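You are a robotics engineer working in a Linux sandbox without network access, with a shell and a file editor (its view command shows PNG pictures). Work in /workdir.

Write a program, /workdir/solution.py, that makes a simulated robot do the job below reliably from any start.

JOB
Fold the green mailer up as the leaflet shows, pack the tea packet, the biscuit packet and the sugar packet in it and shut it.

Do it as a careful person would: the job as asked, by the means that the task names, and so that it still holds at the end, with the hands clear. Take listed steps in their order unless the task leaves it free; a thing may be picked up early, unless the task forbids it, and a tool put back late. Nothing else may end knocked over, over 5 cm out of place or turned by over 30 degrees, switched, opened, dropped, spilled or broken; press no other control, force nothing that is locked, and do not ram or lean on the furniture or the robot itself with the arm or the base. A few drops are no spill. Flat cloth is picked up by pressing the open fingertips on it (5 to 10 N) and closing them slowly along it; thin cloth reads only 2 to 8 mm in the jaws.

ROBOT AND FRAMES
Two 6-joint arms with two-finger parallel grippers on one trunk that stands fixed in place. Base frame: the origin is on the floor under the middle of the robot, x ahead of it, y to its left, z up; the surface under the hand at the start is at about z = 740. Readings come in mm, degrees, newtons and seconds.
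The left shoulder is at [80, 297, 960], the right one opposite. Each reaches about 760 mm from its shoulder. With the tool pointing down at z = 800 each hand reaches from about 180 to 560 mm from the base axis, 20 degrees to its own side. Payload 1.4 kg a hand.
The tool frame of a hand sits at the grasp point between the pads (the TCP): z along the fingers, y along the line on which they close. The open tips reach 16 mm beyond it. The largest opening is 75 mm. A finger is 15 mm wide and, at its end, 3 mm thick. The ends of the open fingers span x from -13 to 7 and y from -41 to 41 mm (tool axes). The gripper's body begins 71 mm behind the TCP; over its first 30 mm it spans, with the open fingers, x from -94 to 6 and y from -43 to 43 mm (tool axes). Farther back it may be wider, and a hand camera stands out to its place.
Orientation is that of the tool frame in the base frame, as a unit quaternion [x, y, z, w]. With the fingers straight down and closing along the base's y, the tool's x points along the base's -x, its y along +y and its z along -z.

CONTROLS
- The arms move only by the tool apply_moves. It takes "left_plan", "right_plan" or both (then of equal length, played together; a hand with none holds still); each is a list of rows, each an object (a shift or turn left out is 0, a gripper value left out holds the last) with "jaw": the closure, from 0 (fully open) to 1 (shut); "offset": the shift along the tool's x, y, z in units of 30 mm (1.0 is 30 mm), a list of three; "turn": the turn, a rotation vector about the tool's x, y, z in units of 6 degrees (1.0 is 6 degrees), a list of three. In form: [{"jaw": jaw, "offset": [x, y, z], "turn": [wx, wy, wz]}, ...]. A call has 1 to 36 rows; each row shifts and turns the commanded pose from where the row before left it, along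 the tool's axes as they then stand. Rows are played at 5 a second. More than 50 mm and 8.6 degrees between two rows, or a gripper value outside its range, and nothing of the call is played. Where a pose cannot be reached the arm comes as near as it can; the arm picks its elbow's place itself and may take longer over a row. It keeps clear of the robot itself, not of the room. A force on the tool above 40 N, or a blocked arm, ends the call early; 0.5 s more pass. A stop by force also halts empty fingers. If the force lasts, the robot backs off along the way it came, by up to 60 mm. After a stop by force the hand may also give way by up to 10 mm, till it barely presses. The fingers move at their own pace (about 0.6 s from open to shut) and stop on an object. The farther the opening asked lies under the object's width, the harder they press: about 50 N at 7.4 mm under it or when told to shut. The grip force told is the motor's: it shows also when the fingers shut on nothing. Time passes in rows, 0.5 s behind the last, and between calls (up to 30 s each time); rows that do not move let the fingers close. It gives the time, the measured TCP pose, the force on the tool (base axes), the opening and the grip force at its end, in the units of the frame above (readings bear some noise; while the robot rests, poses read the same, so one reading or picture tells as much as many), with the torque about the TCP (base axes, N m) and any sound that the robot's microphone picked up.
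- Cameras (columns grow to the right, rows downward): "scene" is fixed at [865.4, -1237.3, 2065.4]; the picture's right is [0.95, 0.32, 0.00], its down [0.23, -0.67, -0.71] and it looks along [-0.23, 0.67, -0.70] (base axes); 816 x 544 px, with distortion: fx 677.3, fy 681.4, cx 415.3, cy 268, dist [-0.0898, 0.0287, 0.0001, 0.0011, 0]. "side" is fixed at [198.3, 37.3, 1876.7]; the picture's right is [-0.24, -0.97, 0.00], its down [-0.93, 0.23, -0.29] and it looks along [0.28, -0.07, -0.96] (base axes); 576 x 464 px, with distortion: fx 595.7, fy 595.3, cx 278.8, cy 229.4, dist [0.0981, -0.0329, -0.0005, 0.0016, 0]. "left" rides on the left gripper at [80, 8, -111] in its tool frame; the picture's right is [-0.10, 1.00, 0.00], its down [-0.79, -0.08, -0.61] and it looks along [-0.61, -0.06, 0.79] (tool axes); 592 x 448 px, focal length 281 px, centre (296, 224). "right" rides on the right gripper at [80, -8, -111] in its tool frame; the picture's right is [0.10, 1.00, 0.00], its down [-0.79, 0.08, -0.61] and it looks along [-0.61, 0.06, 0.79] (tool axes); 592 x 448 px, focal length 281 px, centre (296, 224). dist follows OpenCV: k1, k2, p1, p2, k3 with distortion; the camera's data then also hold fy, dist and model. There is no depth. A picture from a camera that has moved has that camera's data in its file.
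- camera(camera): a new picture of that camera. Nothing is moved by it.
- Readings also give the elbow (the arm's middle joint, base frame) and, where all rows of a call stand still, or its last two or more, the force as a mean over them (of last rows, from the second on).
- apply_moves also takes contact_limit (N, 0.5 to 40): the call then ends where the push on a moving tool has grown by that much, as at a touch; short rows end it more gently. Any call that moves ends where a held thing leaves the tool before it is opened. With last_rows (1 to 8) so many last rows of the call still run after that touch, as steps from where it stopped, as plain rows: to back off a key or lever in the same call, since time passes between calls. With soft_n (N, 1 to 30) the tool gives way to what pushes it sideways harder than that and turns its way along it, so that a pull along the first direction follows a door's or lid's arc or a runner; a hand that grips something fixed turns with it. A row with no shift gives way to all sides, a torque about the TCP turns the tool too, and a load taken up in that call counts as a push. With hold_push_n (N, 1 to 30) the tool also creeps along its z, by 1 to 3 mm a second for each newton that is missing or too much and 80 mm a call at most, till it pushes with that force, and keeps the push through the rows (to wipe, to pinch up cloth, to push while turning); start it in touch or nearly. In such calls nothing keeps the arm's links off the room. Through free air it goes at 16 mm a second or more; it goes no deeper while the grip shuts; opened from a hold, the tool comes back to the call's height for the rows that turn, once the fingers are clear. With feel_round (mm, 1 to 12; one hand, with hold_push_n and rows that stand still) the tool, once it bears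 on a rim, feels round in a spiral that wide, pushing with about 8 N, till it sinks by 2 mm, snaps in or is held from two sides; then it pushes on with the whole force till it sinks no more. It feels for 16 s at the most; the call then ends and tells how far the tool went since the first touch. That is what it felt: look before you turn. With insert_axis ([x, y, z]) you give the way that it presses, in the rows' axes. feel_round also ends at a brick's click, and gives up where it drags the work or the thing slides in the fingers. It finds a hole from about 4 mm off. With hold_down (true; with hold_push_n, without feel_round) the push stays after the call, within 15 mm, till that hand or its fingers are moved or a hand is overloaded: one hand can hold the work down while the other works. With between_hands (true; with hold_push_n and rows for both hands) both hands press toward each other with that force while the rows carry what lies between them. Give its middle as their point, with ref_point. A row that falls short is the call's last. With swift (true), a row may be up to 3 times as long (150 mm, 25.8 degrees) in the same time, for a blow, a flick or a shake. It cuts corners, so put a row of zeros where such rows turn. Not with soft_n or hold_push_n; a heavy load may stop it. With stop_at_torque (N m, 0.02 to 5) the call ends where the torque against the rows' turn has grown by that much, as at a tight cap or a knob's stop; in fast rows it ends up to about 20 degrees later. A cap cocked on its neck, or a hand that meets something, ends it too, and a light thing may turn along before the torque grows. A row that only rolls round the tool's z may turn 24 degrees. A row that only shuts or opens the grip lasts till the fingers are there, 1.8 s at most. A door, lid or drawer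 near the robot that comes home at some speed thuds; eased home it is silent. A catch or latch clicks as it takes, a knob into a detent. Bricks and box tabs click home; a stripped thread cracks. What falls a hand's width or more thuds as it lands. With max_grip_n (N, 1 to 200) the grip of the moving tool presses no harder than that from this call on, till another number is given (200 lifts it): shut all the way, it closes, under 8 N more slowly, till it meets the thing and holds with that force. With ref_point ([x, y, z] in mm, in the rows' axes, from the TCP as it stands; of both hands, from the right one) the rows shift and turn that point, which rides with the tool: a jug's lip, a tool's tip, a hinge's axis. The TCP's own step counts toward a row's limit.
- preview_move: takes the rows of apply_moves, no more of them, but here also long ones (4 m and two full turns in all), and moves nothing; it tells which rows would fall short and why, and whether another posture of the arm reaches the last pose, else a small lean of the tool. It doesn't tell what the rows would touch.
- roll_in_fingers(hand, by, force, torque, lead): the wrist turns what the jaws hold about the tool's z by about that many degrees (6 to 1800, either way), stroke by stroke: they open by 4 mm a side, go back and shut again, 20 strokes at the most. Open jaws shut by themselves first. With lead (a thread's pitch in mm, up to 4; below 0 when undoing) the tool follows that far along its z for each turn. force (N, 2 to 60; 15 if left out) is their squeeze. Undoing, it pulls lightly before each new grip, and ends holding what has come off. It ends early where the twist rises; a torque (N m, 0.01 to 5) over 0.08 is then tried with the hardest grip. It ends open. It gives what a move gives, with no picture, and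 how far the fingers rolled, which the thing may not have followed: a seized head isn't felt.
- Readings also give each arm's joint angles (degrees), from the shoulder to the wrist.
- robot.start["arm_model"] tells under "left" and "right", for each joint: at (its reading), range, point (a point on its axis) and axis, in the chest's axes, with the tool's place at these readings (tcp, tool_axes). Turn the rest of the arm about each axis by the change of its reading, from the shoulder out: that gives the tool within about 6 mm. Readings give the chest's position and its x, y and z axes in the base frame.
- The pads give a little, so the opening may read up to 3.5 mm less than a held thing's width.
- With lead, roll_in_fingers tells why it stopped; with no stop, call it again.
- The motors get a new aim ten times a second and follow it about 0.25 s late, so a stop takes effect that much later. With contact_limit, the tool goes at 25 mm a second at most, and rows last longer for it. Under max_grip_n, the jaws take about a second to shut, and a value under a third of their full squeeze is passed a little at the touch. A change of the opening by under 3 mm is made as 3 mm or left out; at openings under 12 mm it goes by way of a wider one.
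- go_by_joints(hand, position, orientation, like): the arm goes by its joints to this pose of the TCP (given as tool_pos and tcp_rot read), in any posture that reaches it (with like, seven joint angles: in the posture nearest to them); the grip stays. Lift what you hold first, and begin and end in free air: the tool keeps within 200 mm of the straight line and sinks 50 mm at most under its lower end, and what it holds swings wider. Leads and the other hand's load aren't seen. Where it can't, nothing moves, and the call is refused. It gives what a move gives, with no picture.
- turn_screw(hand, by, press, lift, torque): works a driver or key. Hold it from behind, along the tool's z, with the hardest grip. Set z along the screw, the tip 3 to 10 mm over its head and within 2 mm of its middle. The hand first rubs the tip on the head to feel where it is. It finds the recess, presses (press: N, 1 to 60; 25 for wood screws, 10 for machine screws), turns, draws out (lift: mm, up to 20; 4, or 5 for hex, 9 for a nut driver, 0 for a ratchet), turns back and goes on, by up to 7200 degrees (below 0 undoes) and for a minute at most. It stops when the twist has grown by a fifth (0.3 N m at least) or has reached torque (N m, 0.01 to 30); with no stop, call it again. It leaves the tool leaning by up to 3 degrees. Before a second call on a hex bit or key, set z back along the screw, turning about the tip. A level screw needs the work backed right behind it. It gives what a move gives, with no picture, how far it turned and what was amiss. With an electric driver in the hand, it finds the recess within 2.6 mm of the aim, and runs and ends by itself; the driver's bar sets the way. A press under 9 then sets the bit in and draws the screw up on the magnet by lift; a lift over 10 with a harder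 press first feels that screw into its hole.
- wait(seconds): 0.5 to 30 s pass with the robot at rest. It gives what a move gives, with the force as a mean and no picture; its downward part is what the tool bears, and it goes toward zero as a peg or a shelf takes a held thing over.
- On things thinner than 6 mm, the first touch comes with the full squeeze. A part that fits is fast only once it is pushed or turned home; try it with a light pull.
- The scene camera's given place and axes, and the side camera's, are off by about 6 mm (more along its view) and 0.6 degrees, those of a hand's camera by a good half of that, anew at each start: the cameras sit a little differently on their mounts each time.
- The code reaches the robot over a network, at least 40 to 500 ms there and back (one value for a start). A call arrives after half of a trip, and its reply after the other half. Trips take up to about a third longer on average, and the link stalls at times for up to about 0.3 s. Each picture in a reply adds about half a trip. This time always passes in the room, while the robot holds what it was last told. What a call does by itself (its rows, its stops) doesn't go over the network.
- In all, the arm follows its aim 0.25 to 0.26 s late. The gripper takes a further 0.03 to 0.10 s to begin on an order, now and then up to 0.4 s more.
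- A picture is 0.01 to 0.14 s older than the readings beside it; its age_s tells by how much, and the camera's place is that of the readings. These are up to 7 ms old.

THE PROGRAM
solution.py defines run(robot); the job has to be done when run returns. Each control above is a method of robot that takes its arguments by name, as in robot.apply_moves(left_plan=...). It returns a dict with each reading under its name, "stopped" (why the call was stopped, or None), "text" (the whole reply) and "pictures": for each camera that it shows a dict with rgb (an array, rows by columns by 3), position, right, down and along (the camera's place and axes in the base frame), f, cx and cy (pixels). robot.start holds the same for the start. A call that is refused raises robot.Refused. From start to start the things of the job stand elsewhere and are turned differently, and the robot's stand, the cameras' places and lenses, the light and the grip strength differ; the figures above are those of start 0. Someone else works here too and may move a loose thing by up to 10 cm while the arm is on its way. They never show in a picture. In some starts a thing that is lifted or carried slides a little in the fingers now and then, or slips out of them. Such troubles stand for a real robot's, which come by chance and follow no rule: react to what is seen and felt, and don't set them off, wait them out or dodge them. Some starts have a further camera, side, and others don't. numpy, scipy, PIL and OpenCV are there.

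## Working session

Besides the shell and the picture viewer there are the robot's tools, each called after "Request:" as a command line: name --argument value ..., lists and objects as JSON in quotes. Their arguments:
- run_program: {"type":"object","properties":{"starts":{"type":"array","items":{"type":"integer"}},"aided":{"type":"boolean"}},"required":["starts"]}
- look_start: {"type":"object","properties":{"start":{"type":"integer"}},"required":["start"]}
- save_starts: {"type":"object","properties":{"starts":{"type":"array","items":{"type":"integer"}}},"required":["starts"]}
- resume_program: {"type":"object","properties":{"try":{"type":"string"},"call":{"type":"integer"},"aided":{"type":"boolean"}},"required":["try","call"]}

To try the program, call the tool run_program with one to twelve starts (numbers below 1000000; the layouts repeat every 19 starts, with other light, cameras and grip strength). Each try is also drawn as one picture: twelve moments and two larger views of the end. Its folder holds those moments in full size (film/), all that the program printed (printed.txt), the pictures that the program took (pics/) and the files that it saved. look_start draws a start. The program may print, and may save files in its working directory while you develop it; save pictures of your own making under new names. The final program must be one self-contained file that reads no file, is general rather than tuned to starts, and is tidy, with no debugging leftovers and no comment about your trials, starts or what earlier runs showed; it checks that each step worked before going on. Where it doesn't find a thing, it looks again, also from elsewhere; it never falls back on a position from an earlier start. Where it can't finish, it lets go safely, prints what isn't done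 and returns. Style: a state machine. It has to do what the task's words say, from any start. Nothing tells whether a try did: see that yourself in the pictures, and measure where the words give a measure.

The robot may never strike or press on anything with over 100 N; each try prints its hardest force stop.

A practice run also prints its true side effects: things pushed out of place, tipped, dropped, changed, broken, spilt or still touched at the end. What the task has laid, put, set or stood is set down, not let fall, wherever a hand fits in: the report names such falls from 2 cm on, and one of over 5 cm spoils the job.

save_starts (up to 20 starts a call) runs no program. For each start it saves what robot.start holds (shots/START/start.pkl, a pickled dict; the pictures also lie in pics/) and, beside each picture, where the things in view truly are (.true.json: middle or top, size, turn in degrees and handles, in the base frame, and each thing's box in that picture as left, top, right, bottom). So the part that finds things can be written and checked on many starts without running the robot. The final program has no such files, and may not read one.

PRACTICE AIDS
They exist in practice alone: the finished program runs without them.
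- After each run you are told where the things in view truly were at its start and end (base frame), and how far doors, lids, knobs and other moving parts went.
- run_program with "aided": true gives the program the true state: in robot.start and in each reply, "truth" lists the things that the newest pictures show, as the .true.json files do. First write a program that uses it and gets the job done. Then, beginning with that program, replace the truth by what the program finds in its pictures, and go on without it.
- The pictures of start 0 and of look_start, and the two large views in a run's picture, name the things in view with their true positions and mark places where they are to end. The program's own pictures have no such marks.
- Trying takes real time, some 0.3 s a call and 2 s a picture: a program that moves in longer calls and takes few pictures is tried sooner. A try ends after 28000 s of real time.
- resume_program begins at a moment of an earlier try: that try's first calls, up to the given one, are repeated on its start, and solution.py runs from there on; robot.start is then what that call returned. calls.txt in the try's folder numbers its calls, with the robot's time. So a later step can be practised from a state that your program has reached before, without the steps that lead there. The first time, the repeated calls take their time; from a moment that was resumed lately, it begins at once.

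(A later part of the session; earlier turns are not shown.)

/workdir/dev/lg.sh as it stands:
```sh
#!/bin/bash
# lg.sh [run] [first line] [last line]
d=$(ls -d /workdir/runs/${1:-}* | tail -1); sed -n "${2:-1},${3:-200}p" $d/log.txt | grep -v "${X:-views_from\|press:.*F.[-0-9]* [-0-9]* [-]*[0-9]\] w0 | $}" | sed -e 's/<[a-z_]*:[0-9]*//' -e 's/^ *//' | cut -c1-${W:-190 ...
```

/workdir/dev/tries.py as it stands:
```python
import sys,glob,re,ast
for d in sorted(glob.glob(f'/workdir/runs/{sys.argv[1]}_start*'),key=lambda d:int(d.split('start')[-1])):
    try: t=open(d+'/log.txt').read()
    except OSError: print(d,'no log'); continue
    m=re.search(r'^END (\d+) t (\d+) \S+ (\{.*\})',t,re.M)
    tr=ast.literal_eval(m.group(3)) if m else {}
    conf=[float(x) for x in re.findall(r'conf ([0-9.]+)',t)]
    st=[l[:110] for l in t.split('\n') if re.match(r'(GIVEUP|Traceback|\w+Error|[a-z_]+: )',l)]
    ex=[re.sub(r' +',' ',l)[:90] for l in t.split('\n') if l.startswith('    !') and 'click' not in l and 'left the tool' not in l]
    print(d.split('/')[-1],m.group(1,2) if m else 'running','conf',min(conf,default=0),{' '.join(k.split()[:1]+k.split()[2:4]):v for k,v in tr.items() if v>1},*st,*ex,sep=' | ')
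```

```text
truly, parts that move: green mailer right front ear turns from 90 (shut) to 0 (open) degrees: -0 at the start, -47 to 147.2 on the way, 89.5 at the end; green mailer right outer wall turns from 90 (shut) to 0 (open) degrees: -0 at the start, -0.4 to 90.4 on the way, 89.6 at the end; green mailer right wall top turns from 90 (shut) to 0 (open) degrees: 0 at the start, 0 to 99.1 on the way, 89.8 at the end; green mailer right inner wall turns from 90 (shut) to 0 (open) degrees: 0 at the start, 0 to 110.3 on the way, 89.7 at the end; green mailer front wall turns from 90 (shut) to 0 (open) degrees: 0 at the start, 0 to 152.8 on the way, 89.3 at the end; green mailer left front ear turns from 90 (shut) to 0 (open) degrees: -0 at the start, -50.7 to 153.8 on the way, 89.5 at the end; green mailer right back ear turns from 90 (shut) to 0 (open) degrees: 0 at the start, -18.2 to 161.3 on the way, 89.5 at the end; green mailer left inner wall turns from 90 (shut) to 0 (open) degrees: 0 at the start, 0 to 109.4 on the way, 90.1 at the end

start 71: the program ran to its end; ended at 1165 s after 565 calls; force stops 0; side effects: none; picture: runs/094_start71/film.png
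truly, at the start (base frame, mm): green mailer middle [450.0, 16.0, 741.0], turned -32.0 degrees; tea packet middle [426.0, 470.0, 748.0], turned 107.0 degrees; green mailer inside top [452.0, 19.0, 743.0], turned -32.0 degrees; biscuit packet middle [359.0, 266.0, 748.0], turned -28.0 degrees; sugar packet middle [389.0, -223.0, 748.0], turned -89.0 degrees; green mailer left back ear middle [402.0, 157.0, 741.0], turned to 0.0 degrees (shut 90.0, open 0.0); green mailer left inner wall middle [273.0, 127.0, 741.0], turned to 0.0 degrees (shut 90.0, open 0.0); green mailer left wall top middle [306.0, 106.0, 741.0], turned to 0.0 degrees (shut 90.0, open 0.0); green mailer left outer wall middle [340.0, 85.0, 741.0], turned to -0.0 degrees (shut 90.0, open 0.0); green mailer left lid wing middle [459.0, 234.0, 741.0], turned to 0.0 degrees (shut 90.0, open 0.0); green mailer left front ear middle [301.0, -2.0, 741.0], turned to -0.0 degrees (shut 90.0, open 0.0); green mailer front wall middle [399.0, -65.0, 741.0], turned to 0.0 degrees (shut 90.0, open 0.0); green mailer back wall middle [501.0, 96.0, 741.0], turned to -0.0 degrees (shut 90.0, open 0.0); green mailer lid middle [551.0, 176.0, 741.0], turned to -0.0 degrees (shut 90.0, open 0.0); green mailer tuck flap middle [599.0, 252.0, 741.0], turned to -0.0 degrees (shut 90.0, open 0.0); green mailer right front ear middle [498.0, -126.0, 741.0], turned to -0.0 degrees (shut 90.0, open 0.0)
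truly, at the end (base frame, mm): green mailer middle [427.0, 9.0, 741.0], turned -91.0 degrees; tea packet middle [427.0, 14.0, 751.0], turned -4.0 degrees; green mailer inside top [431.0, 9.0, 743.0], turned -91.0 degrees; biscuit packet middle [430.0, 13.0, 768.0], turned -2.0 degrees; sugar packet middle [427.0, 11.0, 784.0], turned 0.0 degrees; green mailer left wall top middle [429.0, 99.0, 815.0], turned to 89.3 degrees (shut 90.0, open 0.0); green mailer right wall top middle [426.0, -82.0, 814.0], turned to 90.5 degrees (shut 90.0, open 0.0); green mailer left front ear middle [396.0, 99.0, 777.0], turned to 89.5 degrees (shut 90.0, open 0.0); green mailer right front ear middle [393.0, -81.0, 777.0], turned to 89.5 degrees (shut 90.0, open 0.0); green mailer left outer wall middle [429.0, 102.0, 778.0], turned to 89.6 degrees (shut 90.0, open 0.0); green mailer left lid wing middle [430.0, 87.0, 785.0], turned to 97.1 degrees (shut 90.0, open 0.0); green mailer left inner wall middle [428.0, 95.0, 779.0], turned to 90.2 degrees (shut 90.0, open 0.0); green mailer right outer wall middle [426.0, -85.0, 778.0], turned to 89.6 degrees (shut 90.0, open 0.0); green mailer right inner wall middle [426.0, -78.0, 778.0], turned to 89.0 degrees (shut 90.0, open 0.0); green mailer right lid wing middle [427.0, -69.0, 785.0], turned to 98.3 degrees (shut 90.0, open 0.0); green mailer left back ear middle [460.0, 98.0, 776.0], turned to 89.5 degrees (shut 90.0, open 0.0)
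truly, parts that move: green mailer left back ear turns from 90 (shut) to 0 (open) degrees: 0 at the start, -28.8 to 149.1 on the way, 89.5 at the end; green mailer left inner wall turns from 90 (shut) to 0 (open) degrees: 0 at the start, 0 to 110.8 on the way, 90.2 at the end; green mailer left wall top turns from 90 (shut) to 0 (open) degrees: 0 at the start, -0.1 to 98 on the way, 89.3 at the end; green mailer left outer wall turns from 90 (shut) to 0 (open) degrees: -0 at the start, -0.5 to 90.4 on the way, 89.6 at the end; green mailer left lid wing turns from 90 (shut) to 0 (open) degrees: 0 at the start, 0 to 167.9 on the way, 97.1 at the end; green mailer left front ear turns from 90 (shut) to 0 (open) degrees: -0 at the start, -45.5 to 150.9 on the way, 89.5 at the end; green mailer front wall turns from 90 (shut) to 0 (open) degrees: 0 at the start, 0 to 151.4 on the way, 89.3 at the end; green mailer back wall turns from 90 (shut) to 0 (open) degrees: -0 at the start, -0.1 to 147.4 on the way, 91 at the end

start 72: the program ran to its end; ended at 322 s after 161 calls; force stops 1, the hardest at 40 N; side effects: none; picture: runs/094_start72/film.png
truly, at the start (base frame, mm): green mailer middle [378.0, 95.0, 741.0], turned -77.0 degrees; tea packet middle [565.0, 512.0, 748.0], turned 54.0 degrees; green mailer inside top [382.0, 96.0, 743.0], turned -77.0 degrees; biscuit packet middle [580.0, 391.0, 748.0], turned 90.0 degrees; sugar packet middle [323.0, -192.0, 748.0], turned -120.0 degrees; green mailer right front ear middle [313.0, -40.0, 741.0], turned to -0.0 degrees (shut 90.0, open 0.0); green mailer front wall middle [285.0, 73.0, 741.0], turned to 0.0 degrees (shut 90.0, open 0.0); green mailer right outer wall middle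 [408.0, -32.0, 741.0], turned to -0.0 degrees (shut 90.0, open 0.0); green mailer right wall top middle [417.0, -70.0, 741.0], turned to 0.0 degrees (shut 90.0, open 0.0); green mailer left front ear middle [260.0, 187.0, 741.0], turned to -0.0 degrees (shut 90.0, open 0.0); green mailer right inner wall middle [425.0, -109.0, 741.0], turned to 0.0 degrees (shut 90.0, open 0.0); green mailer right back ear middle [496.0, 3.0, 741.0], turned to 0.0 degrees (shut 90.0, open 0.0); green mailer left outer wall middle [349.0, 222.0, 741.0], turned to -0.0 degrees (shut 90.0, open 0.0); green mailer back wall middle [471.0, 117.0, 741.0], turned to -0.0 degrees (shut 90.0, open 0.0); green mailer left wall top middle [340.0, 260.0, 741.0], turned to 0.0 degrees (shut 90.0, open 0.0); green mailer left back ear middle [443.0, 230.0, 741.0], turned to 0.0 degrees (shut 90.0, open 0.0)
truly, at the end (base frame, mm): green mailer middle [415.0, 51.0, 741.0], turned -52.0 degrees; tea packet middle [565.0, 512.0, 748.0], turned 54.0 degrees; green mailer inside top [418.0, 54.0, 743.0], turned -52.0 degrees; biscuit packet middle [389.0, 449.0, 748.0], turned -180.0 degrees; sugar packet middle [363.0, -414.0, 748.0], turned -180.0 degrees; green mailer back wall middle [465.0, 90.0, 778.0], turned to 82.8 degrees (shut 90.0, open 0.0); green mailer front wall middle [343.0, -4.0, 759.0], turned to 29.4 degrees (shut 90.0, open 0.0); green mailer left back ear middle [398.0, 185.0, 776.0], turned to -12.8 degrees (shut 90.0, open 0.0); green mailer left outer wall middle [335.0, 154.0, 742.0], turned to 0.0 degrees (shut 90.0, open 0.0); green mailer right front ear middle [415.0, -96.0, 759.0], turned to -0.0 degrees (shut 90.0, open 0.0); green mailer lid middle [482.0, 103.0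, 869.0], turned to -10.1 degrees (shut 90.0, open 0.0); green mailer left front ear middle [273.0, 88.0, 759.0], turned to 0.1 degrees (shut 90.0, open 0.0); green mailer left wall top middle [311.0, 185.0, 742.0], turned to -0.0 degrees (shut 90.0, open 0.0); green mailer right back ear middle [540.0, 2.0, 776.0], turned to -12.8 degrees (shut 90.0, open 0.0); green mailer left lid wing middle [415.0, 190.0, 869.0], turned to 0.2 degrees (shut 90.0, open 0.0); green mailer right outer wall middle [495.0, -52.0, 742.0], turned to 0.0 degrees (shut 90.0, open 0.0)
truly, parts that move: green mailer right front ear turns from 90 (shut) to 0 (open) degrees: -0 at the start, -21.3 to 64.3 on the way, -0 at the end; green mailer front wall turns from 90 (shut) to 0 (open) degrees: 0 at the start, 0 to 72.8 on the way, 29.4 at the end; green mailer right outer wall turns from 90 (shut) to 0 (open) degrees: -0 at the start, -0.4 to 0.2 on the way, 0 at the end; green mailer right wall top turns from 90 (shut) to 0 (open) degrees: 0 at the start, 0 to 0 on the way, -0 at the end; green mailer left front ear turns from 90 (shut) to 0 (open) degrees: -0 at the start, -0 to 0.1 on the way, 0.1 at the end; green mailer right inner wall turns from 90 (shut) to 0 (open) degrees: 0 at the start, 0 to 0 on the way, 0 at the end; green mailer right back ear turns from 90 (shut) to 0 (open) degrees: 0 at the start, -12.9 to 0.1 on the way, -12.8 at the end; green mailer left outer wall turns from 90 (shut) to 0 (open) degrees: -0 at the start, -0.4 to 0.3 on the way, 0 at the end

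start 73: the program ran to its end; ended at 1307 s after 554 calls; force stops 0; side effects: none; picture: runs/094_start73/film.png
truly, at the start (base frame, mm): green mailer middle [433.0, -37.0, 741.0], turned -33.0 degrees; tea packet middle [538.0, 432.0, 748.0], turned 67.0 degrees; green mailer inside top [435.0, -33.0, 743.0], turned -33.0 degrees; biscuit packet middle [686.0, 314.0, 748.0], turned 78.0 degrees; sugar packet middle [496.0, -397.0, 748.0], turned -78.0 degrees; green mailer left front ear middle [284.0, -52.0, 741.0], turned to -0.0 degrees (shut 90.0, open 0.0); green mailer front wall middle [381.0, -117.0, 741.0], turned to 0.0 degrees (shut 90.0, open 0.0); green mailer left lid wing middle [445.0, 181.0, 741.0], turned to 0.0 degrees (shut 90.0, open 0.0); green mailer left back ear middle [387.0, 106.0, 741.0], turned to 0.0 degrees (shut 90.0, open 0.0); green mailer left outer wall middle [324.0, 34.0, 741.0], turned to -0.0 degrees (shut 90.0, open 0.0); green mailer left wall top middle [291.0, 56.0, 741.0], turned to 0.0 degrees (shut 90.0, open 0.0); green mailer left inner wall middle [258.0, 77.0, 741.0], turned to 0.0 degrees (shut 90.0, open 0.0); green mailer right front ear middle [479.0, -179.0, 741.0], turned to -0.0 degrees (shut 90.0, open 0.0); green mailer back wall middle [485.0, 43.0, 741.0], turned to -0.0 degrees (shut 90.0, open 0.0); green mailer lid middle [537.0, 122.0, 741.0], turned to -0.0 degrees (shut 90.0, open 0.0); green mailer right outer wall middle [542.0, -108.0, 741.0], turned to -0.0 degrees (shut 90.0, open 0.0)
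truly, at the end (base frame, mm): green mailer middle [432.0, 19.0, 741.0], turned -92.0 degrees; tea packet middle [435.0, 21.0, 751.0], turned -4.0 degrees; green mailer inside top [436.0, 19.0, 743.0], turned -92.0 degrees; biscuit packet middle [436.0, 21.0, 768.0], turned 176.0 degrees; sugar packet middle [434.0, 19.0, 784.0], turned -2.0 degrees; green mailer left wall top middle [435.0, 109.0, 815.0], turned to 89.7 degrees (shut 90.0, open 0.0); green mailer left front ear middle [403.0, 110.0, 777.0], turned to 89.5 degrees (shut 90.0, open 0.0); green mailer right wall top middle [428.0, -71.0, 814.0], turned to 90.7 degrees (shut 90.0, open 0.0); green mailer left outer wall middle [436.0, 112.0, 778.0], turned to 89.6 degrees (shut 90.0, open 0.0); green mailer left lid wing middle [437.0, 97.0, 785.0], turned to 97.4 degrees (shut 90.0, open 0.0); green mailer left inner wall middle [435.0, 105.0, 779.0], turned to 89.8 degrees (shut 90.0, open 0.0); green mailer right front ear middle [395.0, -70.0, 777.0], turned to 89.5 degrees (shut 90.0, open 0.0); green mailer right outer wall middle [428.0, -75.0, 778.0], turned to 89.6 degrees (shut 90.0, open 0.0); green mailer right inner wall middle [428.0, -68.0, 778.0], turned to 88.7 degrees (shut 90.0, open 0.0); green mailer right lid wing middle [430.0, -59.0, 785.0], turned to 97.9 degrees (shut 90.0, open 0.0); green mailer left back ear middle [467.0, 107.0, 776.0], turned to 89.5 degrees (shut 90.0, open 0.0)
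truly, parts that move: green mailer left front ear turns from 90 (shut) to 0 (open) degrees: -0 at the start, -49.7 to 145.5 on the way, 89.5 at the end; green mailer front wall turns from 90 (shut) to 0 (open) degrees: 0 at the start, 0 to 152.5 on the way, 89.4 at the end; green mailer left lid wing turns from 90 (shut) to 0 (open) degrees: 0 at the start, 0 to 167.2 on the way, 97.4 at the end; green mailer left back ear turns from 90 (shut) to 0 (open) degrees: 0 at the start, -27.9 to 154.3 on the way, 89.5 at the end; green mailer left outer wall turns from 90 (shut) to 0 (open) degrees: -0 at the start, -0.4 to 90.4 on the way, 89.6 at the end; green mailer left wall top turns from 90 (shut) to 0 (open) degrees: 0 at the start, -0.2 to 99 on the way, 89.7 at the end; green mailer left inner wall turns from 90 (shut) to 0 (open) degrees: 0 at the start, -0.1 to 110.6 on the way, 89.8 at the end; green mailer right front ear turns from 90 (shut) to 0 (open) degrees: -0 at the start, -47.5 to 146 on the way, 89.5 at the end

start 74: the program ran to its end; ended at 1361 s after 599 calls; force stops 0; side effects: none; picture: runs/094_start74/film.png
truly, at the start (base frame, mm): green mailer middle [492.0, -158.0, 741.0], turned -147.0 degrees; tea packet middle [561.0, 193.0, 748.0], turned -52.0 degrees; green mailer inside top [494.0, -161.0, 743.0], turned -147.0 degrees; biscuit packet middle [360.0, 107.0, 748.0], turned 21.0 degrees; sugar packet middle [350.0, -425.0, 748.0], turned -60.0 degrees; green mailer right wall top middle [350.0, -251.0, 741.0], turned to 0.0 degrees (shut 90.0, open 0.0); green mailer right outer wall middle [383.0, -229.0, 741.0], turned to -0.0 degrees (shut 90.0, open 0.0); green mailer right front ear middle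 [343.0, -143.0, 741.0], turned to -0.0 degrees (shut 90.0, open 0.0); green mailer right inner wall middle [317.0, -272.0, 741.0], turned to 0.0 degrees (shut 90.0, open 0.0); green mailer right back ear middle [446.0, -301.0, 741.0], turned to 0.0 degrees (shut 90.0, open 0.0); green mailer front wall middle [440.0, -78.0, 741.0], turned to 0.0 degrees (shut 90.0, open 0.0); green mailer back wall middle [544.0, -238.0, 741.0], turned to -0.0 degrees (shut 90.0, open 0.0); green mailer right lid wing middle [504.0, -376.0, 741.0], turned to 0.0 degrees (shut 90.0, open 0.0); green mailer left front ear middle [538.0, -16.0, 741.0], turned to -0.0 degrees (shut 90.0, open 0.0); green mailer lid middle [595.0, -317.0, 741.0], turned to -0.0 degrees (shut 90.0, open 0.0); green mailer left outer wall middle [601.0, -87.0, 741.0], turned to -0.0 degrees (shut 90.0, open 0.0)
truly, at the end (base frame, mm): green mailer middle [424.0, 15.0, 741.0], turned -92.0 degrees; tea packet middle [426.0, 16.0, 751.0], turned -4.0 degrees; green mailer inside top [428.0, 15.0, 743.0], turned -92.0 degrees; biscuit packet middle [428.0, 16.0, 768.0], turned -4.0 degrees; sugar packet middle [431.0, 16.0, 784.0], turned -2.0 degrees; green mailer left wall top middle [427.0, 105.0, 815.0], turned to 90.2 degrees (shut 90.0, open 0.0); green mailer right wall top middle [420.0, -75.0, 814.0], turned to 91.4 degrees (shut 90.0, open 0.0); green mailer left front ear middle [395.0, 107.0, 777.0], turned to 89.5 degrees (shut 90.0, open 0.0); green mailer left outer wall middle [428.0, 109.0, 778.0], turned to 89.6 degrees (shut 90.0, open 0.0); green mailer right front ear middle [387.0, -73.0, 777.0], turned to 89.5 degrees (shut 90.0, open 0.0); green mailer left lid wing middle [429.0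, 94.0, 785.0], turned to 97.2 degrees (shut 90.0, open 0.0); green mailer left inner wall middle [427.0, 102.0, 779.0], turned to 89.2 degrees (shut 90.0, open 0.0); green mailer right outer wall middle [420.0, -78.0, 778.0], turned to 89.6 degrees (shut 90.0, open 0.0); green mailer right inner wall middle [420.0, -71.0, 778.0], turned to 88.0 degrees (shut 90.0, open 0.0); green mailer right lid wing middle [422.0, -63.0, 785.0], turned to 98.5 degrees (shut 90.0, open 0.0); green mailer left back ear middle [459.0, 104.0, 776.0], turned to 89.5 degrees (shut 90.0, open 0.0)
truly, parts that move: green mailer right wall top turns from 90 (shut) to 0 (open) degrees: 0 at the start, -0.1 to 99.2 on the way, 91.4 at the end; green mailer right outer wall turns from 90 (shut) to 0 (open) degrees: -0 at the start, -0.5 to 90.4 on the way, 89.6 at the end; green mailer right front ear turns from 90 (shut) to 0 (open) degrees: -0 at the start, -27.9 to 151.4 on the way, 89.5 at the end; green mailer right inner wall turns from 90 (shut) to 0 (open) degrees: 0 at the start, -0.1 to 109.7 on the way, 88 at the end; green mailer right back ear turns from 90 (shut) to 0 (open) degrees: 0 at the start, -14.6 to 156.1 on the way, 89.5 at the end; green mailer front wall turns from 90 (shut) to 0 (open) degrees: 0 at the start, 0 to 146.7 on the way, 89.4 at the end; green mailer back wall turns from 90 (shut) to 0 (open) degrees: -0 at the start, -0.1 to 147.7 on the way, 90.9 at the end; green mailer right lid wing turns from 90 (shut) to 0 (open) degrees: 0 at the start, -31.6 to 169.1 on the way, 98.5 at the end

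start 41: the program ran to its end; ended at 1316 s after 587 calls; force stops 0; side effects: none; picture: runs/094_start41/film.png
truly, at the start (base frame, mm): green mailer middle [398.0, 27.0, 741.0], turned -58.0 degrees; tea packet middle [364.0, 323.0, 748.0], turned 176.0 degrees; green mailer inside top [402.0, 29.0, 743.0], turned -58.0 degrees; biscuit packet middle [507.0, 348.0, 748.0], turned 55.0 degrees; sugar packet middle [345.0, -200.0, 748.0], turned 128.0 degrees; green mailer left inner wall middle [287.0, 204.0, 741.0], turned to 0.0 degrees (shut 90.0, open 0.0); green mailer left wall top middle [308.0, 170.0, 741.0], turned to 0.0 degrees (shut 90.0, open 0.0); green mailer front wall middle [318.0, -24.0, 741.0], turned to 0.0 degrees (shut 90.0, open 0.0); green mailer left outer wall middle [329.0, 137.0, 741.0], turned to -0.0 degrees (shut 90.0, open 0.0); green mailer left back ear middle [416.0, 175.0, 741.0], turned to 0.0 degrees (shut 90.0, open 0.0); green mailer right front ear middle [380.0, -122.0, 741.0], turned to -0.0 degrees (shut 90.0, open 0.0); green mailer left front ear middle [257.0, 75.0, 741.0], turned to -0.0 degrees (shut 90.0, open 0.0); green mailer left lid wing middle [500.0, 220.0, 741.0], turned to 0.0 degrees (shut 90.0, open 0.0); green mailer right outer wall middle [467.0, -84.0, 741.0], turned to -0.0 degrees (shut 90.0, open 0.0); green mailer back wall middle [479.0, 77.0, 741.0], turned to -0.0 degrees (shut 90.0, open 0.0); green mailer right wall top middle [489.0, -117.0, 741.0], turned to 0.0 degrees (shut 90.0, open 0.0)
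truly, at the end (base frame, mm): green mailer middle [425.0, 15.0, 741.0], turned -92.0 degrees; tea packet middle [426.0, 17.0, 751.0], turned 178.0 degrees; sugar packet middle [429.0, 16.0, 784.0], turned 180.0 degrees; green mailer left wall top middle [427.0, 105.0, 815.0], turned to 89.4 degrees (shut 90.0, open 0.0); green mailer right wall top middle [422.0, -75.0, 815.0], turned to 90.3 degrees (shut 90.0, open 0.0); green mailer left front ear middle [394.0, 106.0, 777.0], turned to 89.5 degrees (shut 90.0, open 0.0); green mailer right front ear middle [389.0, -74.0, 777.0], turned to 89.5 degrees (shut 90.0, open 0.0); green mailer left outer wall middle [427.0, 108.0, 778.0], turned to 89.6 degrees (shut 90.0, open 0.0); green mailer left lid wing middle [428.0, 94.0, 785.0], turned to 95.1 degrees (shut 90.0, open 0.0); green mailer left inner wall middle [427.0, 101.0, 779.0], turned to 90.0 degrees (shut 90.0, open 0.0); green mailer right outer wall middle [422.0, -79.0, 778.0], turned to 89.6 degrees (shut 90.0, open 0.0); green mailer right inner wall middle [422.0, -72.0, 779.0], turned to 89.1 degrees (shut 90.0, open 0.0); green mailer right lid wing middle [424.0, -63.0, 785.0], turned to 98.7 degrees (shut 90.0, open 0.0); green mailer left back ear middle [459.0, 104.0, 776.0], turned to 89.5 degrees (shut 90.0, open 0.0); green mailer right back ear middle [454.0, -76.0, 776.0], turned to 89.5 degrees (shut 90.0, open 0.0); green mailer lid middle [425.0, 15.0, 812.0], turned to 91.4 degrees (shut 90.0, open 0.0)
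truly, parts that move: green mailer left inner wall turns from 90 (shut) to 0 (open) degrees: 0 at the start, -0.1 to 110.9 on the way, 90 at the end; green mailer left wall top turns from 90 (shut) to 0 (open) degrees: 0 at the start, -0.1 to 97.5 on the way, 89.4 at the end; green mailer front wall turns from 90 (shut) to 0 (open) degrees: 0 at the start, 0 to 150.2 on the way, 89.4 at the end; green mailer left outer wall turns from 90 (shut) to 0 (open) degrees: -0 at the start, -0.2 to 90.4 on the way, 89.6 at the end; green mailer left back ear turns from 90 (shut) to 0 (open) degrees: 0 at the start, -27.9 to 152.8 on the way, 89.5 at the end; green mailer right front ear turns from 90 (shut) to 0 (open) degrees: -0 at the start, -41.5 to 149 on the way, 89.5 at the end; green mailer left front ear turns from 90 (shut) to 0 (open) degrees: -0 at the start, -40.9 to 150.7 on the way, 89.5 at the end; green mailer left lid wing turns from 90 (shut) to 0 (open) degrees: 0 at the start, 0 to 164.7 on the way, 95.1 at the end

start 21: the program ran to its end; ended at 1097 s after 558 calls; force stops 0; side effects: none; picture: runs/094_start21/film.png
truly, at the start (base frame, mm): green mailer middle [407.0, 51.0, 741.0], turned -68.0 degrees; tea packet middle [541.0, 334.0, 748.0], turned 177.0 degrees; green mailer inside top [411.0, 52.0, 743.0], turned -68.0 degrees; biscuit packet middle [328.0, 374.0, 748.0], turned 165.0 degrees; sugar packet middle [301.0, -214.0, 748.0], turned 55.0 degrees; green mailer front wall middle [319.0, 15.0, 741.0], turned to -0.0 degrees (shut 90.0, open 0.0); green mailer right front ear middle [363.0, -92.0, 741.0], turned to -0.0 degrees (shut 90.0, open 0.0); green mailer left front ear middle [277.0, 124.0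, 741.0], turned to -0.0 degrees (shut 90.0, open 0.0); green mailer left inner wall middle [330.0, 245.0, 741.0], turned to 0.0 degrees (shut 90.0, open 0.0); green mailer left wall top middle [344.0, 209.0, 741.0], turned to 0.0 degrees (shut 90.0, open 0.0); green mailer left outer wall middle [359.0, 172.0, 741.0], turned to -0.0 degrees (shut 90.0, open 0.0); green mailer left back ear middle [452.0, 194.0, 741.0], turned to 0.0 degrees (shut 90.0, open 0.0); green mailer right outer wall middle [456.0, -70.0, 741.0], turned to -0.0 degrees (shut 90.0, open 0.0); green mailer right wall top middle [470.0, -107.0, 741.0], turned to 0.0 degrees (shut 90.0, open 0.0); green mailer back wall middle [496.0, 86.0, 741.0], turned to -0.0 degrees (shut 90.0, open 0.0); green mailer right inner wall middle [485.0, -143.0, 741.0], turned to 0.0 degrees (shut 90.0, open 0.0)
truly, at the end (base frame, mm): green mailer middle [422.0, 8.0, 741.0], turned -87.0 degrees; tea packet middle [423.0, 13.0, 751.0], turned -177.0 degrees; green mailer inside top [426.0, 8.0, 743.0], turned -87.0 degrees; biscuit packet middle [422.0, 12.0, 768.0], turned -178.0 degrees; sugar packet middle [426.0, 9.0, 784.0], turned 4.0 degrees; green mailer left lid wing middle [471.0, 120.0, 872.0], turned to 0.1 degrees (shut 90.0, open 0.0); green mailer left wall top middle [417.0, 98.0, 815.0], turned to 89.3 degrees (shut 90.0, open 0.0); green mailer right lid wing middle [467.0, -93.0, 871.0], turned to 36.2 degrees (shut 90.0, open 0.0); green mailer right wall top middle [427.0, -82.0, 815.0], turned to 90.0 degrees (shut 90.0, open 0.0); green mailer left front ear middle [385.0, 96.0, 776.0], turned to 89.5 degrees (shut 90.0, open 0.0); green mailer right front ear middle [395.0, -84.0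, 776.0], turned to 89.5 degrees (shut 90.0, open 0.0); green mailer left outer wall middle [417.0, 102.0, 778.0], turned to 89.6 degrees (shut 90.0, open 0.0); green mailer left inner wall middle [417.0, 94.0, 779.0], turned to 90.1 degrees (shut 90.0, open 0.0); green mailer right outer wall middle [427.0, -85.0, 778.0], turned to 89.6 degrees (shut 90.0, open 0.0); green mailer right inner wall middle [427.0, -78.0, 779.0], turned to 89.4 degrees (shut 90.0, open 0.0); green mailer left back ear middle [449.0, 100.0, 776.0], turned to 89.5 degrees (shut 90.0, open 0.0)
truly, parts that move: green mailer front wall turns from 90 (shut) to 0 (open) degrees: -0 at the start, -0 to 152.9 on the way, 90.4 at the end; green mailer right front ear turns from 90 (shut) to 0 (open) degrees: -0 at the start, -48.2 to 149.4 on the way, 89.5 at the end; green mailer left front ear turns from 90 (shut) to 0 (open) degrees: -0 at the start, -51 to 146.4 on the way, 89.5 at the end; green mailer left inner wall turns from 90 (shut) to 0 (open) degrees: 0 at the start, -0.1 to 109.6 on the way, 90.1 at the end; green mailer left wall top turns from 90 (shut) to 0 (open) degrees: 0 at the start, -0.1 to 97.7 on the way, 89.3 at the end; green mailer left outer wall turns from 90 (shut) to 0 (open) degrees: -0 at the start, -0.4 to 90.4 on the way, 89.6 at the end; green mailer left back ear turns from 90 (shut) to 0 (open) degrees: 0 at the start, -26.1 to 152.4 on the way, 89.5 at the end; green mailer right outer wall turns from 90 (shut) to 0 (open) degrees: -0 at the start, -0.4 to 90.4 on the way, 89.6 at the end

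start 29: the program ran to its end; ended at 1194 s after 580 calls; force stops 0; side effects: none; picture: runs/094_start29/film.png
truly, at the start (base frame, mm): green mailer middle [375.0, -75.0, 741.0], turned -40.0 degrees; tea packet middle [237.0, 230.0, 748.0], turned 124.0 degrees; green mailer inside top [378.0, -72.0, 743.0], turned -40.0 degrees; biscuit packet middle [297.0, 353.0, 748.0], turned -77.0 degrees; sugar packet middle [269.0, -333.0, 748.0], turned -129.0 degrees; green mailer front wall middle [314.0, -148.0, 741.0], turned to 0.0 degrees (shut 90.0, open 0.0); green mailer right front ear middle [403.0, -222.0, 741.0], turned to -0.0 degrees (shut 90.0, open 0.0); green mailer right outer wall middle [475.0, -159.0, 741.0], turned to -0.0 degrees (shut 90.0, open 0.0); green mailer right wall top middle [505.0, -185.0, 741.0], turned to 0.0 degrees (shut 90.0, open 0.0); green mailer left front ear middle [226.0, -72.0, 741.0], turned to -0.0 degrees (shut 90.0, open 0.0); green mailer left inner wall middle [216.0, 60.0, 741.0], turned to 0.0 degrees (shut 90.0, open 0.0); green mailer left wall top middle [246.0, 35.0, 741.0], turned to 0.0 degrees (shut 90.0, open 0.0); green mailer left outer wall middle [276.0, 9.0, 741.0], turned to -0.0 degrees (shut 90.0, open 0.0); green mailer back wall middle [437.0, -2.0, 741.0], turned to -0.0 degrees (shut 90.0, open 0.0); green mailer right inner wall middle [535.0, -211.0, 741.0], turned to 0.0 degrees (shut 90.0, open 0.0); green mailer left back ear middle [348.0, 72.0, 741.0], turned to 0.0 degrees (shut 90.0, open 0.0)
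truly, at the end (base frame, mm): green mailer middle [437.0, 7.0, 741.0], turned -93.0 degrees; tea packet middle [442.0, 9.0, 751.0], turned -2.0 degrees; green mailer inside top [441.0, 7.0, 743.0], turned -93.0 degrees; biscuit packet middle [440.0, 7.0, 768.0], turned -3.0 degrees; green mailer left wall top middle [441.0, 97.0, 815.0], turned to 89.9 degrees (shut 90.0, open 0.0); green mailer right wall top middle [432.0, -83.0, 814.0], turned to 91.2 degrees (shut 90.0, open 0.0); green mailer left front ear middle [408.0, 98.0, 777.0], turned to 89.5 degrees (shut 90.0, open 0.0); green mailer right front ear middle [400.0, -82.0, 777.0], turned to 89.5 degrees (shut 90.0, open 0.0); green mailer left outer wall middle [441.0, 100.0, 778.0], turned to 89.6 degrees (shut 90.0, open 0.0); green mailer left lid wing middle [442.0, 85.0, 785.0], turned to 98.4 degrees (shut 90.0, open 0.0); green mailer left inner wall middle [441.0, 93.0, 779.0], turned to 89.6 degrees (shut 90.0, open 0.0); green mailer right outer wall middle [432.0, -87.0, 778.0], turned to 89.6 degrees (shut 90.0, open 0.0); green mailer right inner wall middle [433.0, -79.0, 778.0], turned to 88.2 degrees (shut 90.0, open 0.0); green mailer right lid wing middle [435.0, -71.0, 785.0], turned to 98.9 degrees (shut 90.0, open 0.0); green mailer left back ear middle [473.0, 95.0, 776.0], turned to 89.5 degrees (shut 90.0, open 0.0); green mailer right back ear middle [464.0, -85.0, 776.0], turned to 89.5 degrees (shut 90.0, open 0.0)
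truly, parts that move: green mailer front wall turns from 90 (shut) to 0 (open) degrees: 0 at the start, 0 to 152.8 on the way, 89.4 at the end; green mailer right front ear turns from 90 (shut) to 0 (open) degrees: -0 at the start, -48.2 to 142.7 on the way, 89.5 at the end; green mailer right outer wall turns from 90 (shut) to 0 (open) degrees: -0 at the start, -0.4 to 90.4 on the way, 89.6 at the end; green mailer right wall top turns from 90 (shut) to 0 (open) degrees: 0 at the start, 0 to 99.1 on the way, 91.2 at the end; green mailer left front ear turns from 90 (shut) to 0 (open) degrees: -0 at the start, -50.6 to 148.7 on the way, 89.5 at the end; green mailer left inner wall turns from 90 (shut) to 0 (open) degrees: 0 at the start, -0.1 to 110.3 on the way, 89.6 at the end; green mailer left wall top turns from 90 (shut) to 0 (open) degrees: 0 at the start, -0.1 to 99.1 on the way, 89.9 at the end; green mailer left outer wall turns from 90 (shut) to 0 (open) degrees: -0 at the start, -0.4 to 90.4 on the way, 89.6 at the end

start 47: the program ran to its end; ended at 1130 s after 578 calls; force stops 0; side effects: none; picture: runs/094_start47/film.png
truly, at the start (base frame, mm): green mailer middle [453.0, 105.0, 741.0], turned -88.0 degrees; tea packet middle [661.0, 330.0, 748.0], turned 0.0 degrees; green mailer inside top [457.0, 105.0, 743.0], turned -88.0 degrees; biscuit packet middle [657.0, 435.0, 748.0], turned -176.0 degrees; sugar packet middle [408.0, -241.0, 748.0], turned 118.0 degrees; green mailer left front ear middle [356.0, 219.0, 741.0], turned to -0.0 degrees (shut 90.0, open 0.0); green mailer right front ear middle [362.0, -14.0, 741.0], turned to -0.0 degrees (shut 90.0, open 0.0); green mailer left outer wall middle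 [449.0, 235.0, 741.0], turned to -0.0 degrees (shut 90.0, open 0.0); green mailer front wall middle [358.0, 102.0, 741.0], turned to -0.0 degrees (shut 90.0, open 0.0); green mailer left wall top middle [448.0, 275.0, 741.0], turned to 0.0 degrees (shut 90.0, open 0.0); green mailer left inner wall middle [447.0, 314.0, 741.0], turned to 0.0 degrees (shut 90.0, open 0.0); green mailer right wall top middle [458.0, -65.0, 741.0], turned to 0.0 degrees (shut 90.0, open 0.0); green mailer right outer wall middle [457.0, -25.0, 741.0], turned to -0.0 degrees (shut 90.0, open 0.0); green mailer right inner wall middle [459.0, -104.0, 741.0], turned to 0.0 degrees (shut 90.0, open 0.0); green mailer left back ear middle [544.0, 224.0, 741.0], turned to 0.0 degrees (shut 90.0, open 0.0); green mailer back wall middle [549.0, 108.0, 741.0], turned to -0.0 degrees (shut 90.0, open 0.0)
truly, at the end (base frame, mm): green mailer middle [423.0, 4.0, 741.0], turned -88.0 degrees; tea packet middle [426.0, 8.0, 751.0], turned 1.0 degrees; green mailer inside top [427.0, 4.0, 743.0], turned -88.0 degrees; biscuit packet middle [428.0, 8.0, 768.0], turned -179.0 degrees; sugar packet middle [429.0, 3.0, 784.0], turned -177.0 degrees; green mailer left wall top middle [420.0, 94.0, 815.0], turned to 89.1 degrees (shut 90.0, open 0.0); green mailer left lid wing middle [482.0, 115.0, 872.0], turned to 0.1 degrees (shut 90.0, open 0.0); green mailer right wall top middle [425.0, -86.0, 815.0], turned to 89.3 degrees (shut 90.0, open 0.0); green mailer left front ear middle [388.0, 93.0, 777.0], turned to 89.5 degrees (shut 90.0, open 0.0); green mailer right front ear middle [393.0, -87.0, 777.0], turned to 89.5 degrees (shut 90.0, open 0.0); green mailer right lid wing middle [499.0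, -101.0, 871.0], turned to -22.5 degrees (shut 90.0, open 0.0); green mailer left outer wall middle [420.0, 98.0, 778.0], turned to 89.6 degrees (shut 90.0, open 0.0); green mailer left inner wall middle [420.0, 91.0, 779.0], turned to 90.4 degrees (shut 90.0, open 0.0); green mailer right outer wall middle [426.0, -89.0, 778.0], turned to 89.6 degrees (shut 90.0, open 0.0); green mailer right inner wall middle [425.0, -82.0, 779.0], turned to 90.1 degrees (shut 90.0, open 0.0); green mailer left back ear middle [453.0, 95.0, 777.0], turned to 89.5 degrees (shut 90.0, open 0.0)
truly, parts that move: green mailer left front ear turns from 90 (shut) to 0 (open) degrees: -0 at the start, -50.4 to 154.2 on the way, 89.5 at the end; green mailer right front ear turns from 90 (shut) to 0 (open) degrees: -0 at the start, -47.7 to 143 on the way, 89.5 at the end; green mailer left outer wall turns from 90 (shut) to 0 (open) degrees: -0 at the start, -0.4 to 90.4 on the way, 89.6 at the end; green mailer front wall turns from 90 (shut) to 0 (open) degrees: -0 at the start, -0 to 152.7 on the way, 90 at the end; green mailer left wall top turns from 90 (shut) to 0 (open) degrees: 0 at the start, -0.1 to 98.8 on the way, 89.1 at the end; green mailer left inner wall turns from 90 (shut) to 0 (open) degrees: 0 at the start, 0 to 109.7 on the way, 90.4 at the end; green mailer right wall top turns from 90 (shut) to 0 (open) degrees: 0 at the start, 0 to 99 on the way, 89.3 at the end; green mailer right outer wall turns from 90 (shut) to 0 (open) degrees: -0 at the start, -0.3 to 90.4 on the way, 89.6 at the end

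start 38: the program ran to its end; ended at 1400 s after 637 calls; force stops 0; side effects: none; picture: runs/094_start38/film.png
truly, at the start (base frame, mm): green mailer middle [449.0, 50.0, 741.0], turned -57.0 degrees; tea packet middle [373.0, 398.0, 748.0], turned -24.0 degrees; green mailer inside top [452.0, 53.0, 743.0], turned -57.0 degrees; biscuit packet middle [532.0, 409.0, 748.0], turned -113.0 degrees; sugar packet middle [481.0, -223.0, 748.0], turned -51.0 degrees; green mailer front wall middle [370.0, -2.0, 741.0], turned to -0.0 degrees (shut 90.0, open 0.0); green mailer left front ear middle [306.0, 96.0, 741.0], turned to -0.0 degrees (shut 90.0, open 0.0); green mailer right front ear middle [435.0, -99.0, 741.0], turned to -0.0 degrees (shut 90.0, open 0.0); green mailer left outer wall middle [377.0, 159.0, 741.0], turned to -0.0 degrees (shut 90.0, open 0.0); green mailer left wall top middle [356.0, 192.0, 741.0], turned to 0.0 degrees (shut 90.0, open 0.0); green mailer right outer wall middle [521.0, -58.0, 741.0], turned to -0.0 degrees (shut 90.0, open 0.0); green mailer left inner wall middle [334.0, 225.0, 741.0], turned to 0.0 degrees (shut 90.0, open 0.0); green mailer right wall top middle [543.0, -91.0, 741.0], turned to 0.0 degrees (shut 90.0, open 0.0); green mailer back wall middle [529.0, 103.0, 741.0], turned to -0.0 degrees (shut 90.0, open 0.0); green mailer left back ear middle [464.0, 199.0, 741.0], turned to 0.0 degrees (shut 90.0, open 0.0); green mailer right inner wall middle [564.0, -124.0, 741.0], turned to 0.0 degrees (shut 90.0, open 0.0)
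truly, at the end (base frame, mm): green mailer middle [434.0, 12.0, 741.0], turned -92.0 degrees; tea packet middle [434.0, 17.0, 751.0], turned -5.0 degrees; green mailer inside top [438.0, 12.0, 743.0], turned -92.0 degrees; biscuit packet middle [438.0, 17.0, 768.0], turned 177.0 degrees; sugar packet middle [435.0, 10.0, 784.0], turned 1.0 degrees; green mailer left wall top middle [437.0, 102.0, 815.0], turned to 89.8 degrees (shut 90.0, open 0.0); green mailer right wall top middle [432.0, -78.0, 815.0], turned to 90.2 degrees (shut 90.0, open 0.0); green mailer left front ear middle [404.0, 103.0, 777.0], turned to 89.5 degrees (shut 90.0, open 0.0); green mailer right front ear middle [399.0, -77.0, 777.0], turned to 89.5 degrees (shut 90.0, open 0.0); green mailer left outer wall middle [437.0, 105.0, 778.0], turned to 89.6 degrees (shut 90.0, open 0.0); green mailer left lid wing middle [438.0, 90.0, 785.0], turned to 98.1 degrees (shut 90.0, open 0.0); green mailer left inner wall middle [437.0, 98.0, 779.0], turned to 89.6 degrees (shut 90.0, open 0.0); green mailer right outer wall middle [432.0, -82.0, 778.0], turned to 89.6 degrees (shut 90.0, open 0.0); green mailer right inner wall middle [432.0, -75.0, 779.0], turned to 89.3 degrees (shut 90.0, open 0.0); green mailer right lid wing middle [434.0, -66.0, 785.0], turned to 98.8 degrees (shut 90.0, open 0.0); green mailer left back ear middle [469.0, 101.0, 776.0], turned to 89.5 degrees (shut 90.0, open 0.0)
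truly, parts that move: green mailer front wall turns from 90 (shut) to 0 (open) degrees: -0 at the start, -0 to 148.1 on the way, 89.4 at the end; green mailer left front ear turns from 90 (shut) to 0 (open) degrees: -0 at the start, -31.9 to 145.4 on the way, 89.5 at the end; green mailer right front ear turns from 90 (shut) to 0 (open) degrees: -0 at the start, -32.6 to 145 on the way, 89.5 at the end; green mailer left outer wall turns from 90 (shut) to 0 (open) degrees: -0 at the start, -0.5 to 90.4 on the way, 89.6 at the end; green mailer left wall top turns from 90 (shut) to 0 (open) degrees: 0 at the start, -0.1 to 98.9 on the way, 89.8 at the end; green mailer right outer wall turns from 90 (shut) to 0 (open) degrees: -0 at the start, -0.4 to 90.4 on the way, 89.6 at the end; green mailer left inner wall turns from 90 (shut) to 0 (open) degrees: 0 at the start, 0 to 111 on the way, 89.6 at the end; green mailer right wall top turns from 90 (shut) to 0 (open) degrees: 0 at the start, -0.1 to 99.2 on the way, 90.2 at the end
```

```bash
cd /workdir; python3 dev/tries.py 094 | cut -c1-420; for s in 70 21 47; do echo == $s; n=$(grep -n "STATE wings" runs/094_start$s/log.txt | head -1 | cut -d: -f1); m=$(grep -n "bend_wing" runs/094_start$s/log.txt | head -1 | cut -d: -f1); W=170 dev/lg.sh 094_start$s $((m-1)) $((m+14)) | grep -v "take_wall\|let_go\|grip:" | sed -e 's/tea([^)]*)//; s/biscuit([^)]*)//; s/sugar([^)]*)//; s/ l at[^|]*|/ |/'; done
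```

```text
094_start21 | ('558', '1097') | conf | 0.87 | {'slide mailer into': 2, 'fold right ears': 2, 'fold right wing': 4} | GIVEUP wings GiveUp('could not fold the right wing in')
094_start29 | ('580', '1194') | conf | 0.78 | {'move blank into': 2, 'slide mailer into': 3, 'fold right ears': 2}
094_start38 | ('637', '1399') | conf | 0.8 | {'slide mailer into': 2, 'fold right ears': 2, 'lock left side': 2, 'pack biscuit packet': 2}
094_start41 | ('587', '1315') | conf | 0.84 | {'slide mailer into': 3, 'fold right ears': 2}
094_start47 | ('578', '1130') | conf | 0.83 | {'slide mailer into': 3, 'fold right ears': 2, 'fold right wing': 4} | GIVEUP wings GiveUp('could not fold the right wing in')
094_start61 | ('552', '1160') | conf | 0.75 | {'put sugar packet': 2, 'slide mailer into': 2}
094_start68 | ('601', '1346') | conf | 0.82 | {'move blank into': 5, 'slide mailer into': 2, 'fold right ears': 2, 'fold right wing': 4} | GIVEUP wings GiveUp('could not fold the right wing in') |  ! 543 the left forearm leant on something, up to 5 N
094_start70 | ('622', '1399') | conf | 0.82 | {'put sugar packet': 2, 'slide mailer into': 4, 'fold right ears': 2, 'fold right wing': 4} | GIVEUP wings GiveUp('could not fold the right wing in')
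094_start71 | ('565', '1164') | conf | 0.73 | {'move blank into': 2, 'slide mailer into': 2}
094_start72 | ('161', '322') | conf | 0.89 | {} | front_wall: a pose was out of reach | GIVEUP front_wall Halt('a pose was out of reach') |  ! 101 stopped in row 7 (right hand): the force on the tool passed its limit at 40 N (the  |  ! 152 right hand out of reach, approached as far as the arm can: row 6 (row 6: the arm wo |  ! 159 right hand out of reach, approached as far as the arm can: row 2 (row 2: the arm wo
094_start73 | ('554', '1306') | conf | 0.76 | {'put biscuit packet': 2, 'move blank into': 2, 'slide mailer into': 2, 'pack tea packet': 2}
094_start74 | ('599', '1360') | conf | 0.74 | {'move blank into': 5, 'slide mailer into': 2, 'fold right ears': 2}
== 70
LOOK 0.5s 536 conf 0.85 box (414.0, 12.0, 741.0, -91.0, 0) err [-1.8 -3.5] -0.1 | fron?=90 back?=90 lid?=-6 Loute=90 Lrim=90 Linne=90 LFear=90 LBear=90 Route=90 Rrim=90 R
537 bend_wing:1641  r at[200 69 167] e[0 -1 -3] F[-1 -4 -1] w0.0 g46 | 
542 bend_wing:1644  | 
543 bend_wing:1645  r at[135 85 125] e[1 3 -4] F[0 4 0] w0.0 g46 | Rwing=-26
545 bend_wing:1647  r at[124 20 125] e[-7 -15 -4] F[2 4 -2] w0.0 g46 | Rwing=-24
546 bend_wing:1647  r at[109 22 129] e[-11 -14 -3] F[2 4 0] w19.9 g0 | 
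547 bend_wing:1647  r at[95 32 136] e[-11 -13 -1] F[0 -3 0] w44.1 g0 | 
548 bend_wing:1647  r at[81 48 135] e[-3 -8 -4] F[2 -2 1] w67.8 g0 | lid=-13 box(419,13,741,-89,0)  biscu
549 bend_wing:1647  r at[53 56 136] e[1 1 -4] F[1 -2 1] w48.3 g0 | box(421,15,741,-87,0)  biscuit(426,22,7
550 bend_wing:1648  r at[42 59 137] e[2 1 -2] F[0 -5 1] w13.2 g0 | lid=-8
551 wait 3 w2.3,13.2 | 
552 bend_wing:1650  r at[140 61 136] e[0 1 -2] F[-2 -4 1] w68.9 g0 | back=89
== 21
LOOK 0.3s 488 conf 0.89 box (418.0, 9.0, 741.0, -89.0, 0) err [ 0.7 -2.8] -0.1 | fron?=90 back?=90 lid?=-12 Loute=90 Lrim=90 Linne=90 LFear=90 LBear=90 Route=90 Rrim=90 R
489 bend_wing:1641  r at[201 69 169] e[1 -1 -1] F[-2 -6 -1] w0.0 g46 | 
495 bend_wing:1644  | 
496 bend_wing:1645  r at[133 89 126] e[-1 2 -1] F[2 6 0] w0.0 g45 | 
497 bend_wing:1647  r at[128 40 130] e[-3 -2 -1] F[3 5 -2] w0.0 g45 | fron=91 Rwing=22 
498 bend_wing:1647  r at[119 39 130] e[-1 -4 -5] F[3 4 -1] w19.8 g0 | Rwing=38
499 bend_wing:1647  r at[101 50 137] e[-5 -2 -3] F[3 -3 1] w43.3 g0 | lid=0 Rwing=59
500 bend_wing:1647  r at[89 72 141] e[4 9 -2] F[5 1 2] w68.0 g0 | lid=2 Rwing=72
501 bend_wing:1647  r at[58 80 142] e[7 17 -1] F[2 6 0] w47.5 g0 | lid=8 Rwing=36 box(422,11,743,-87,1) tea(424,16,753,-178,1
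502 bend_wing:1648  r at[44 71 134] e[4 6 -4] F[1 -3 0] w13.3 g0 | 
503 wait 3 w2.3,13.3 | 
504 bend_wing:1650  r at[141 67 139] e[2 -2 -2] F[-1 -4 0] w68.4 g0 | box(414,4,742,-92,0)   
== 47
LOOK 0.3s 487 conf 0.88 box (416.0, 3.0, 741.0, -90.0, 0) err [0.2 0.9] -0.4 | fron?=90 back?=91 Loute=90 Lrim=89 Linne=90 LFear=90 LBear=90 Route=90 Rrim=90 Rinne=90 RFe
488 bend_wing:1641  r at[200 70 167] e[0 0 -3] F[-1 -3 -1] w0.0 g42 | 
494 bend_wing:1644  | 
495 bend_wing:1645  r at[132 76 126] e[-2 0 -6] F[0 4 -1] w0.0 g42 | Rwing=-24
498 bend_wing:1647  r at[125 11 117] e[-6 -17 -9] F[1 3 0] w0.0 g42 | Rwing=-23
499 bend_wing:1647  r at[111 12 121] e[-8 -16 -6] F[1 2 0] w20.0 g0 | 
500 bend_wing:1647  r at[95 25 129] e[-11 -12 -2] F[0 -3 1] w44.0 g0 | 
501 bend_wing:1647  r at[82 38 128] e[-3 -9 -6] F[3 -1 1] w67.7 g0 | box(420,5,741,-88,0)  biscuit(424,9,7
502 bend_wing:1647  r at[54 46 133] e[2 -1 -3] F[2 3 -1] w48.3 g0 | lid=-6 box(422,7,741,-87,0)  biscuit(
503 bend_wing:1648  r at[41 49 136] e[1 0 -2] F[0 -5 0] w13.0 g0 | lid=-2
504 wait 3 w2.4,13.0 | 
505 bend_wing:1650  r at[140 50 132] e[0 -3 -2] F[-2 -4 1] w68.8 g0 | 
```

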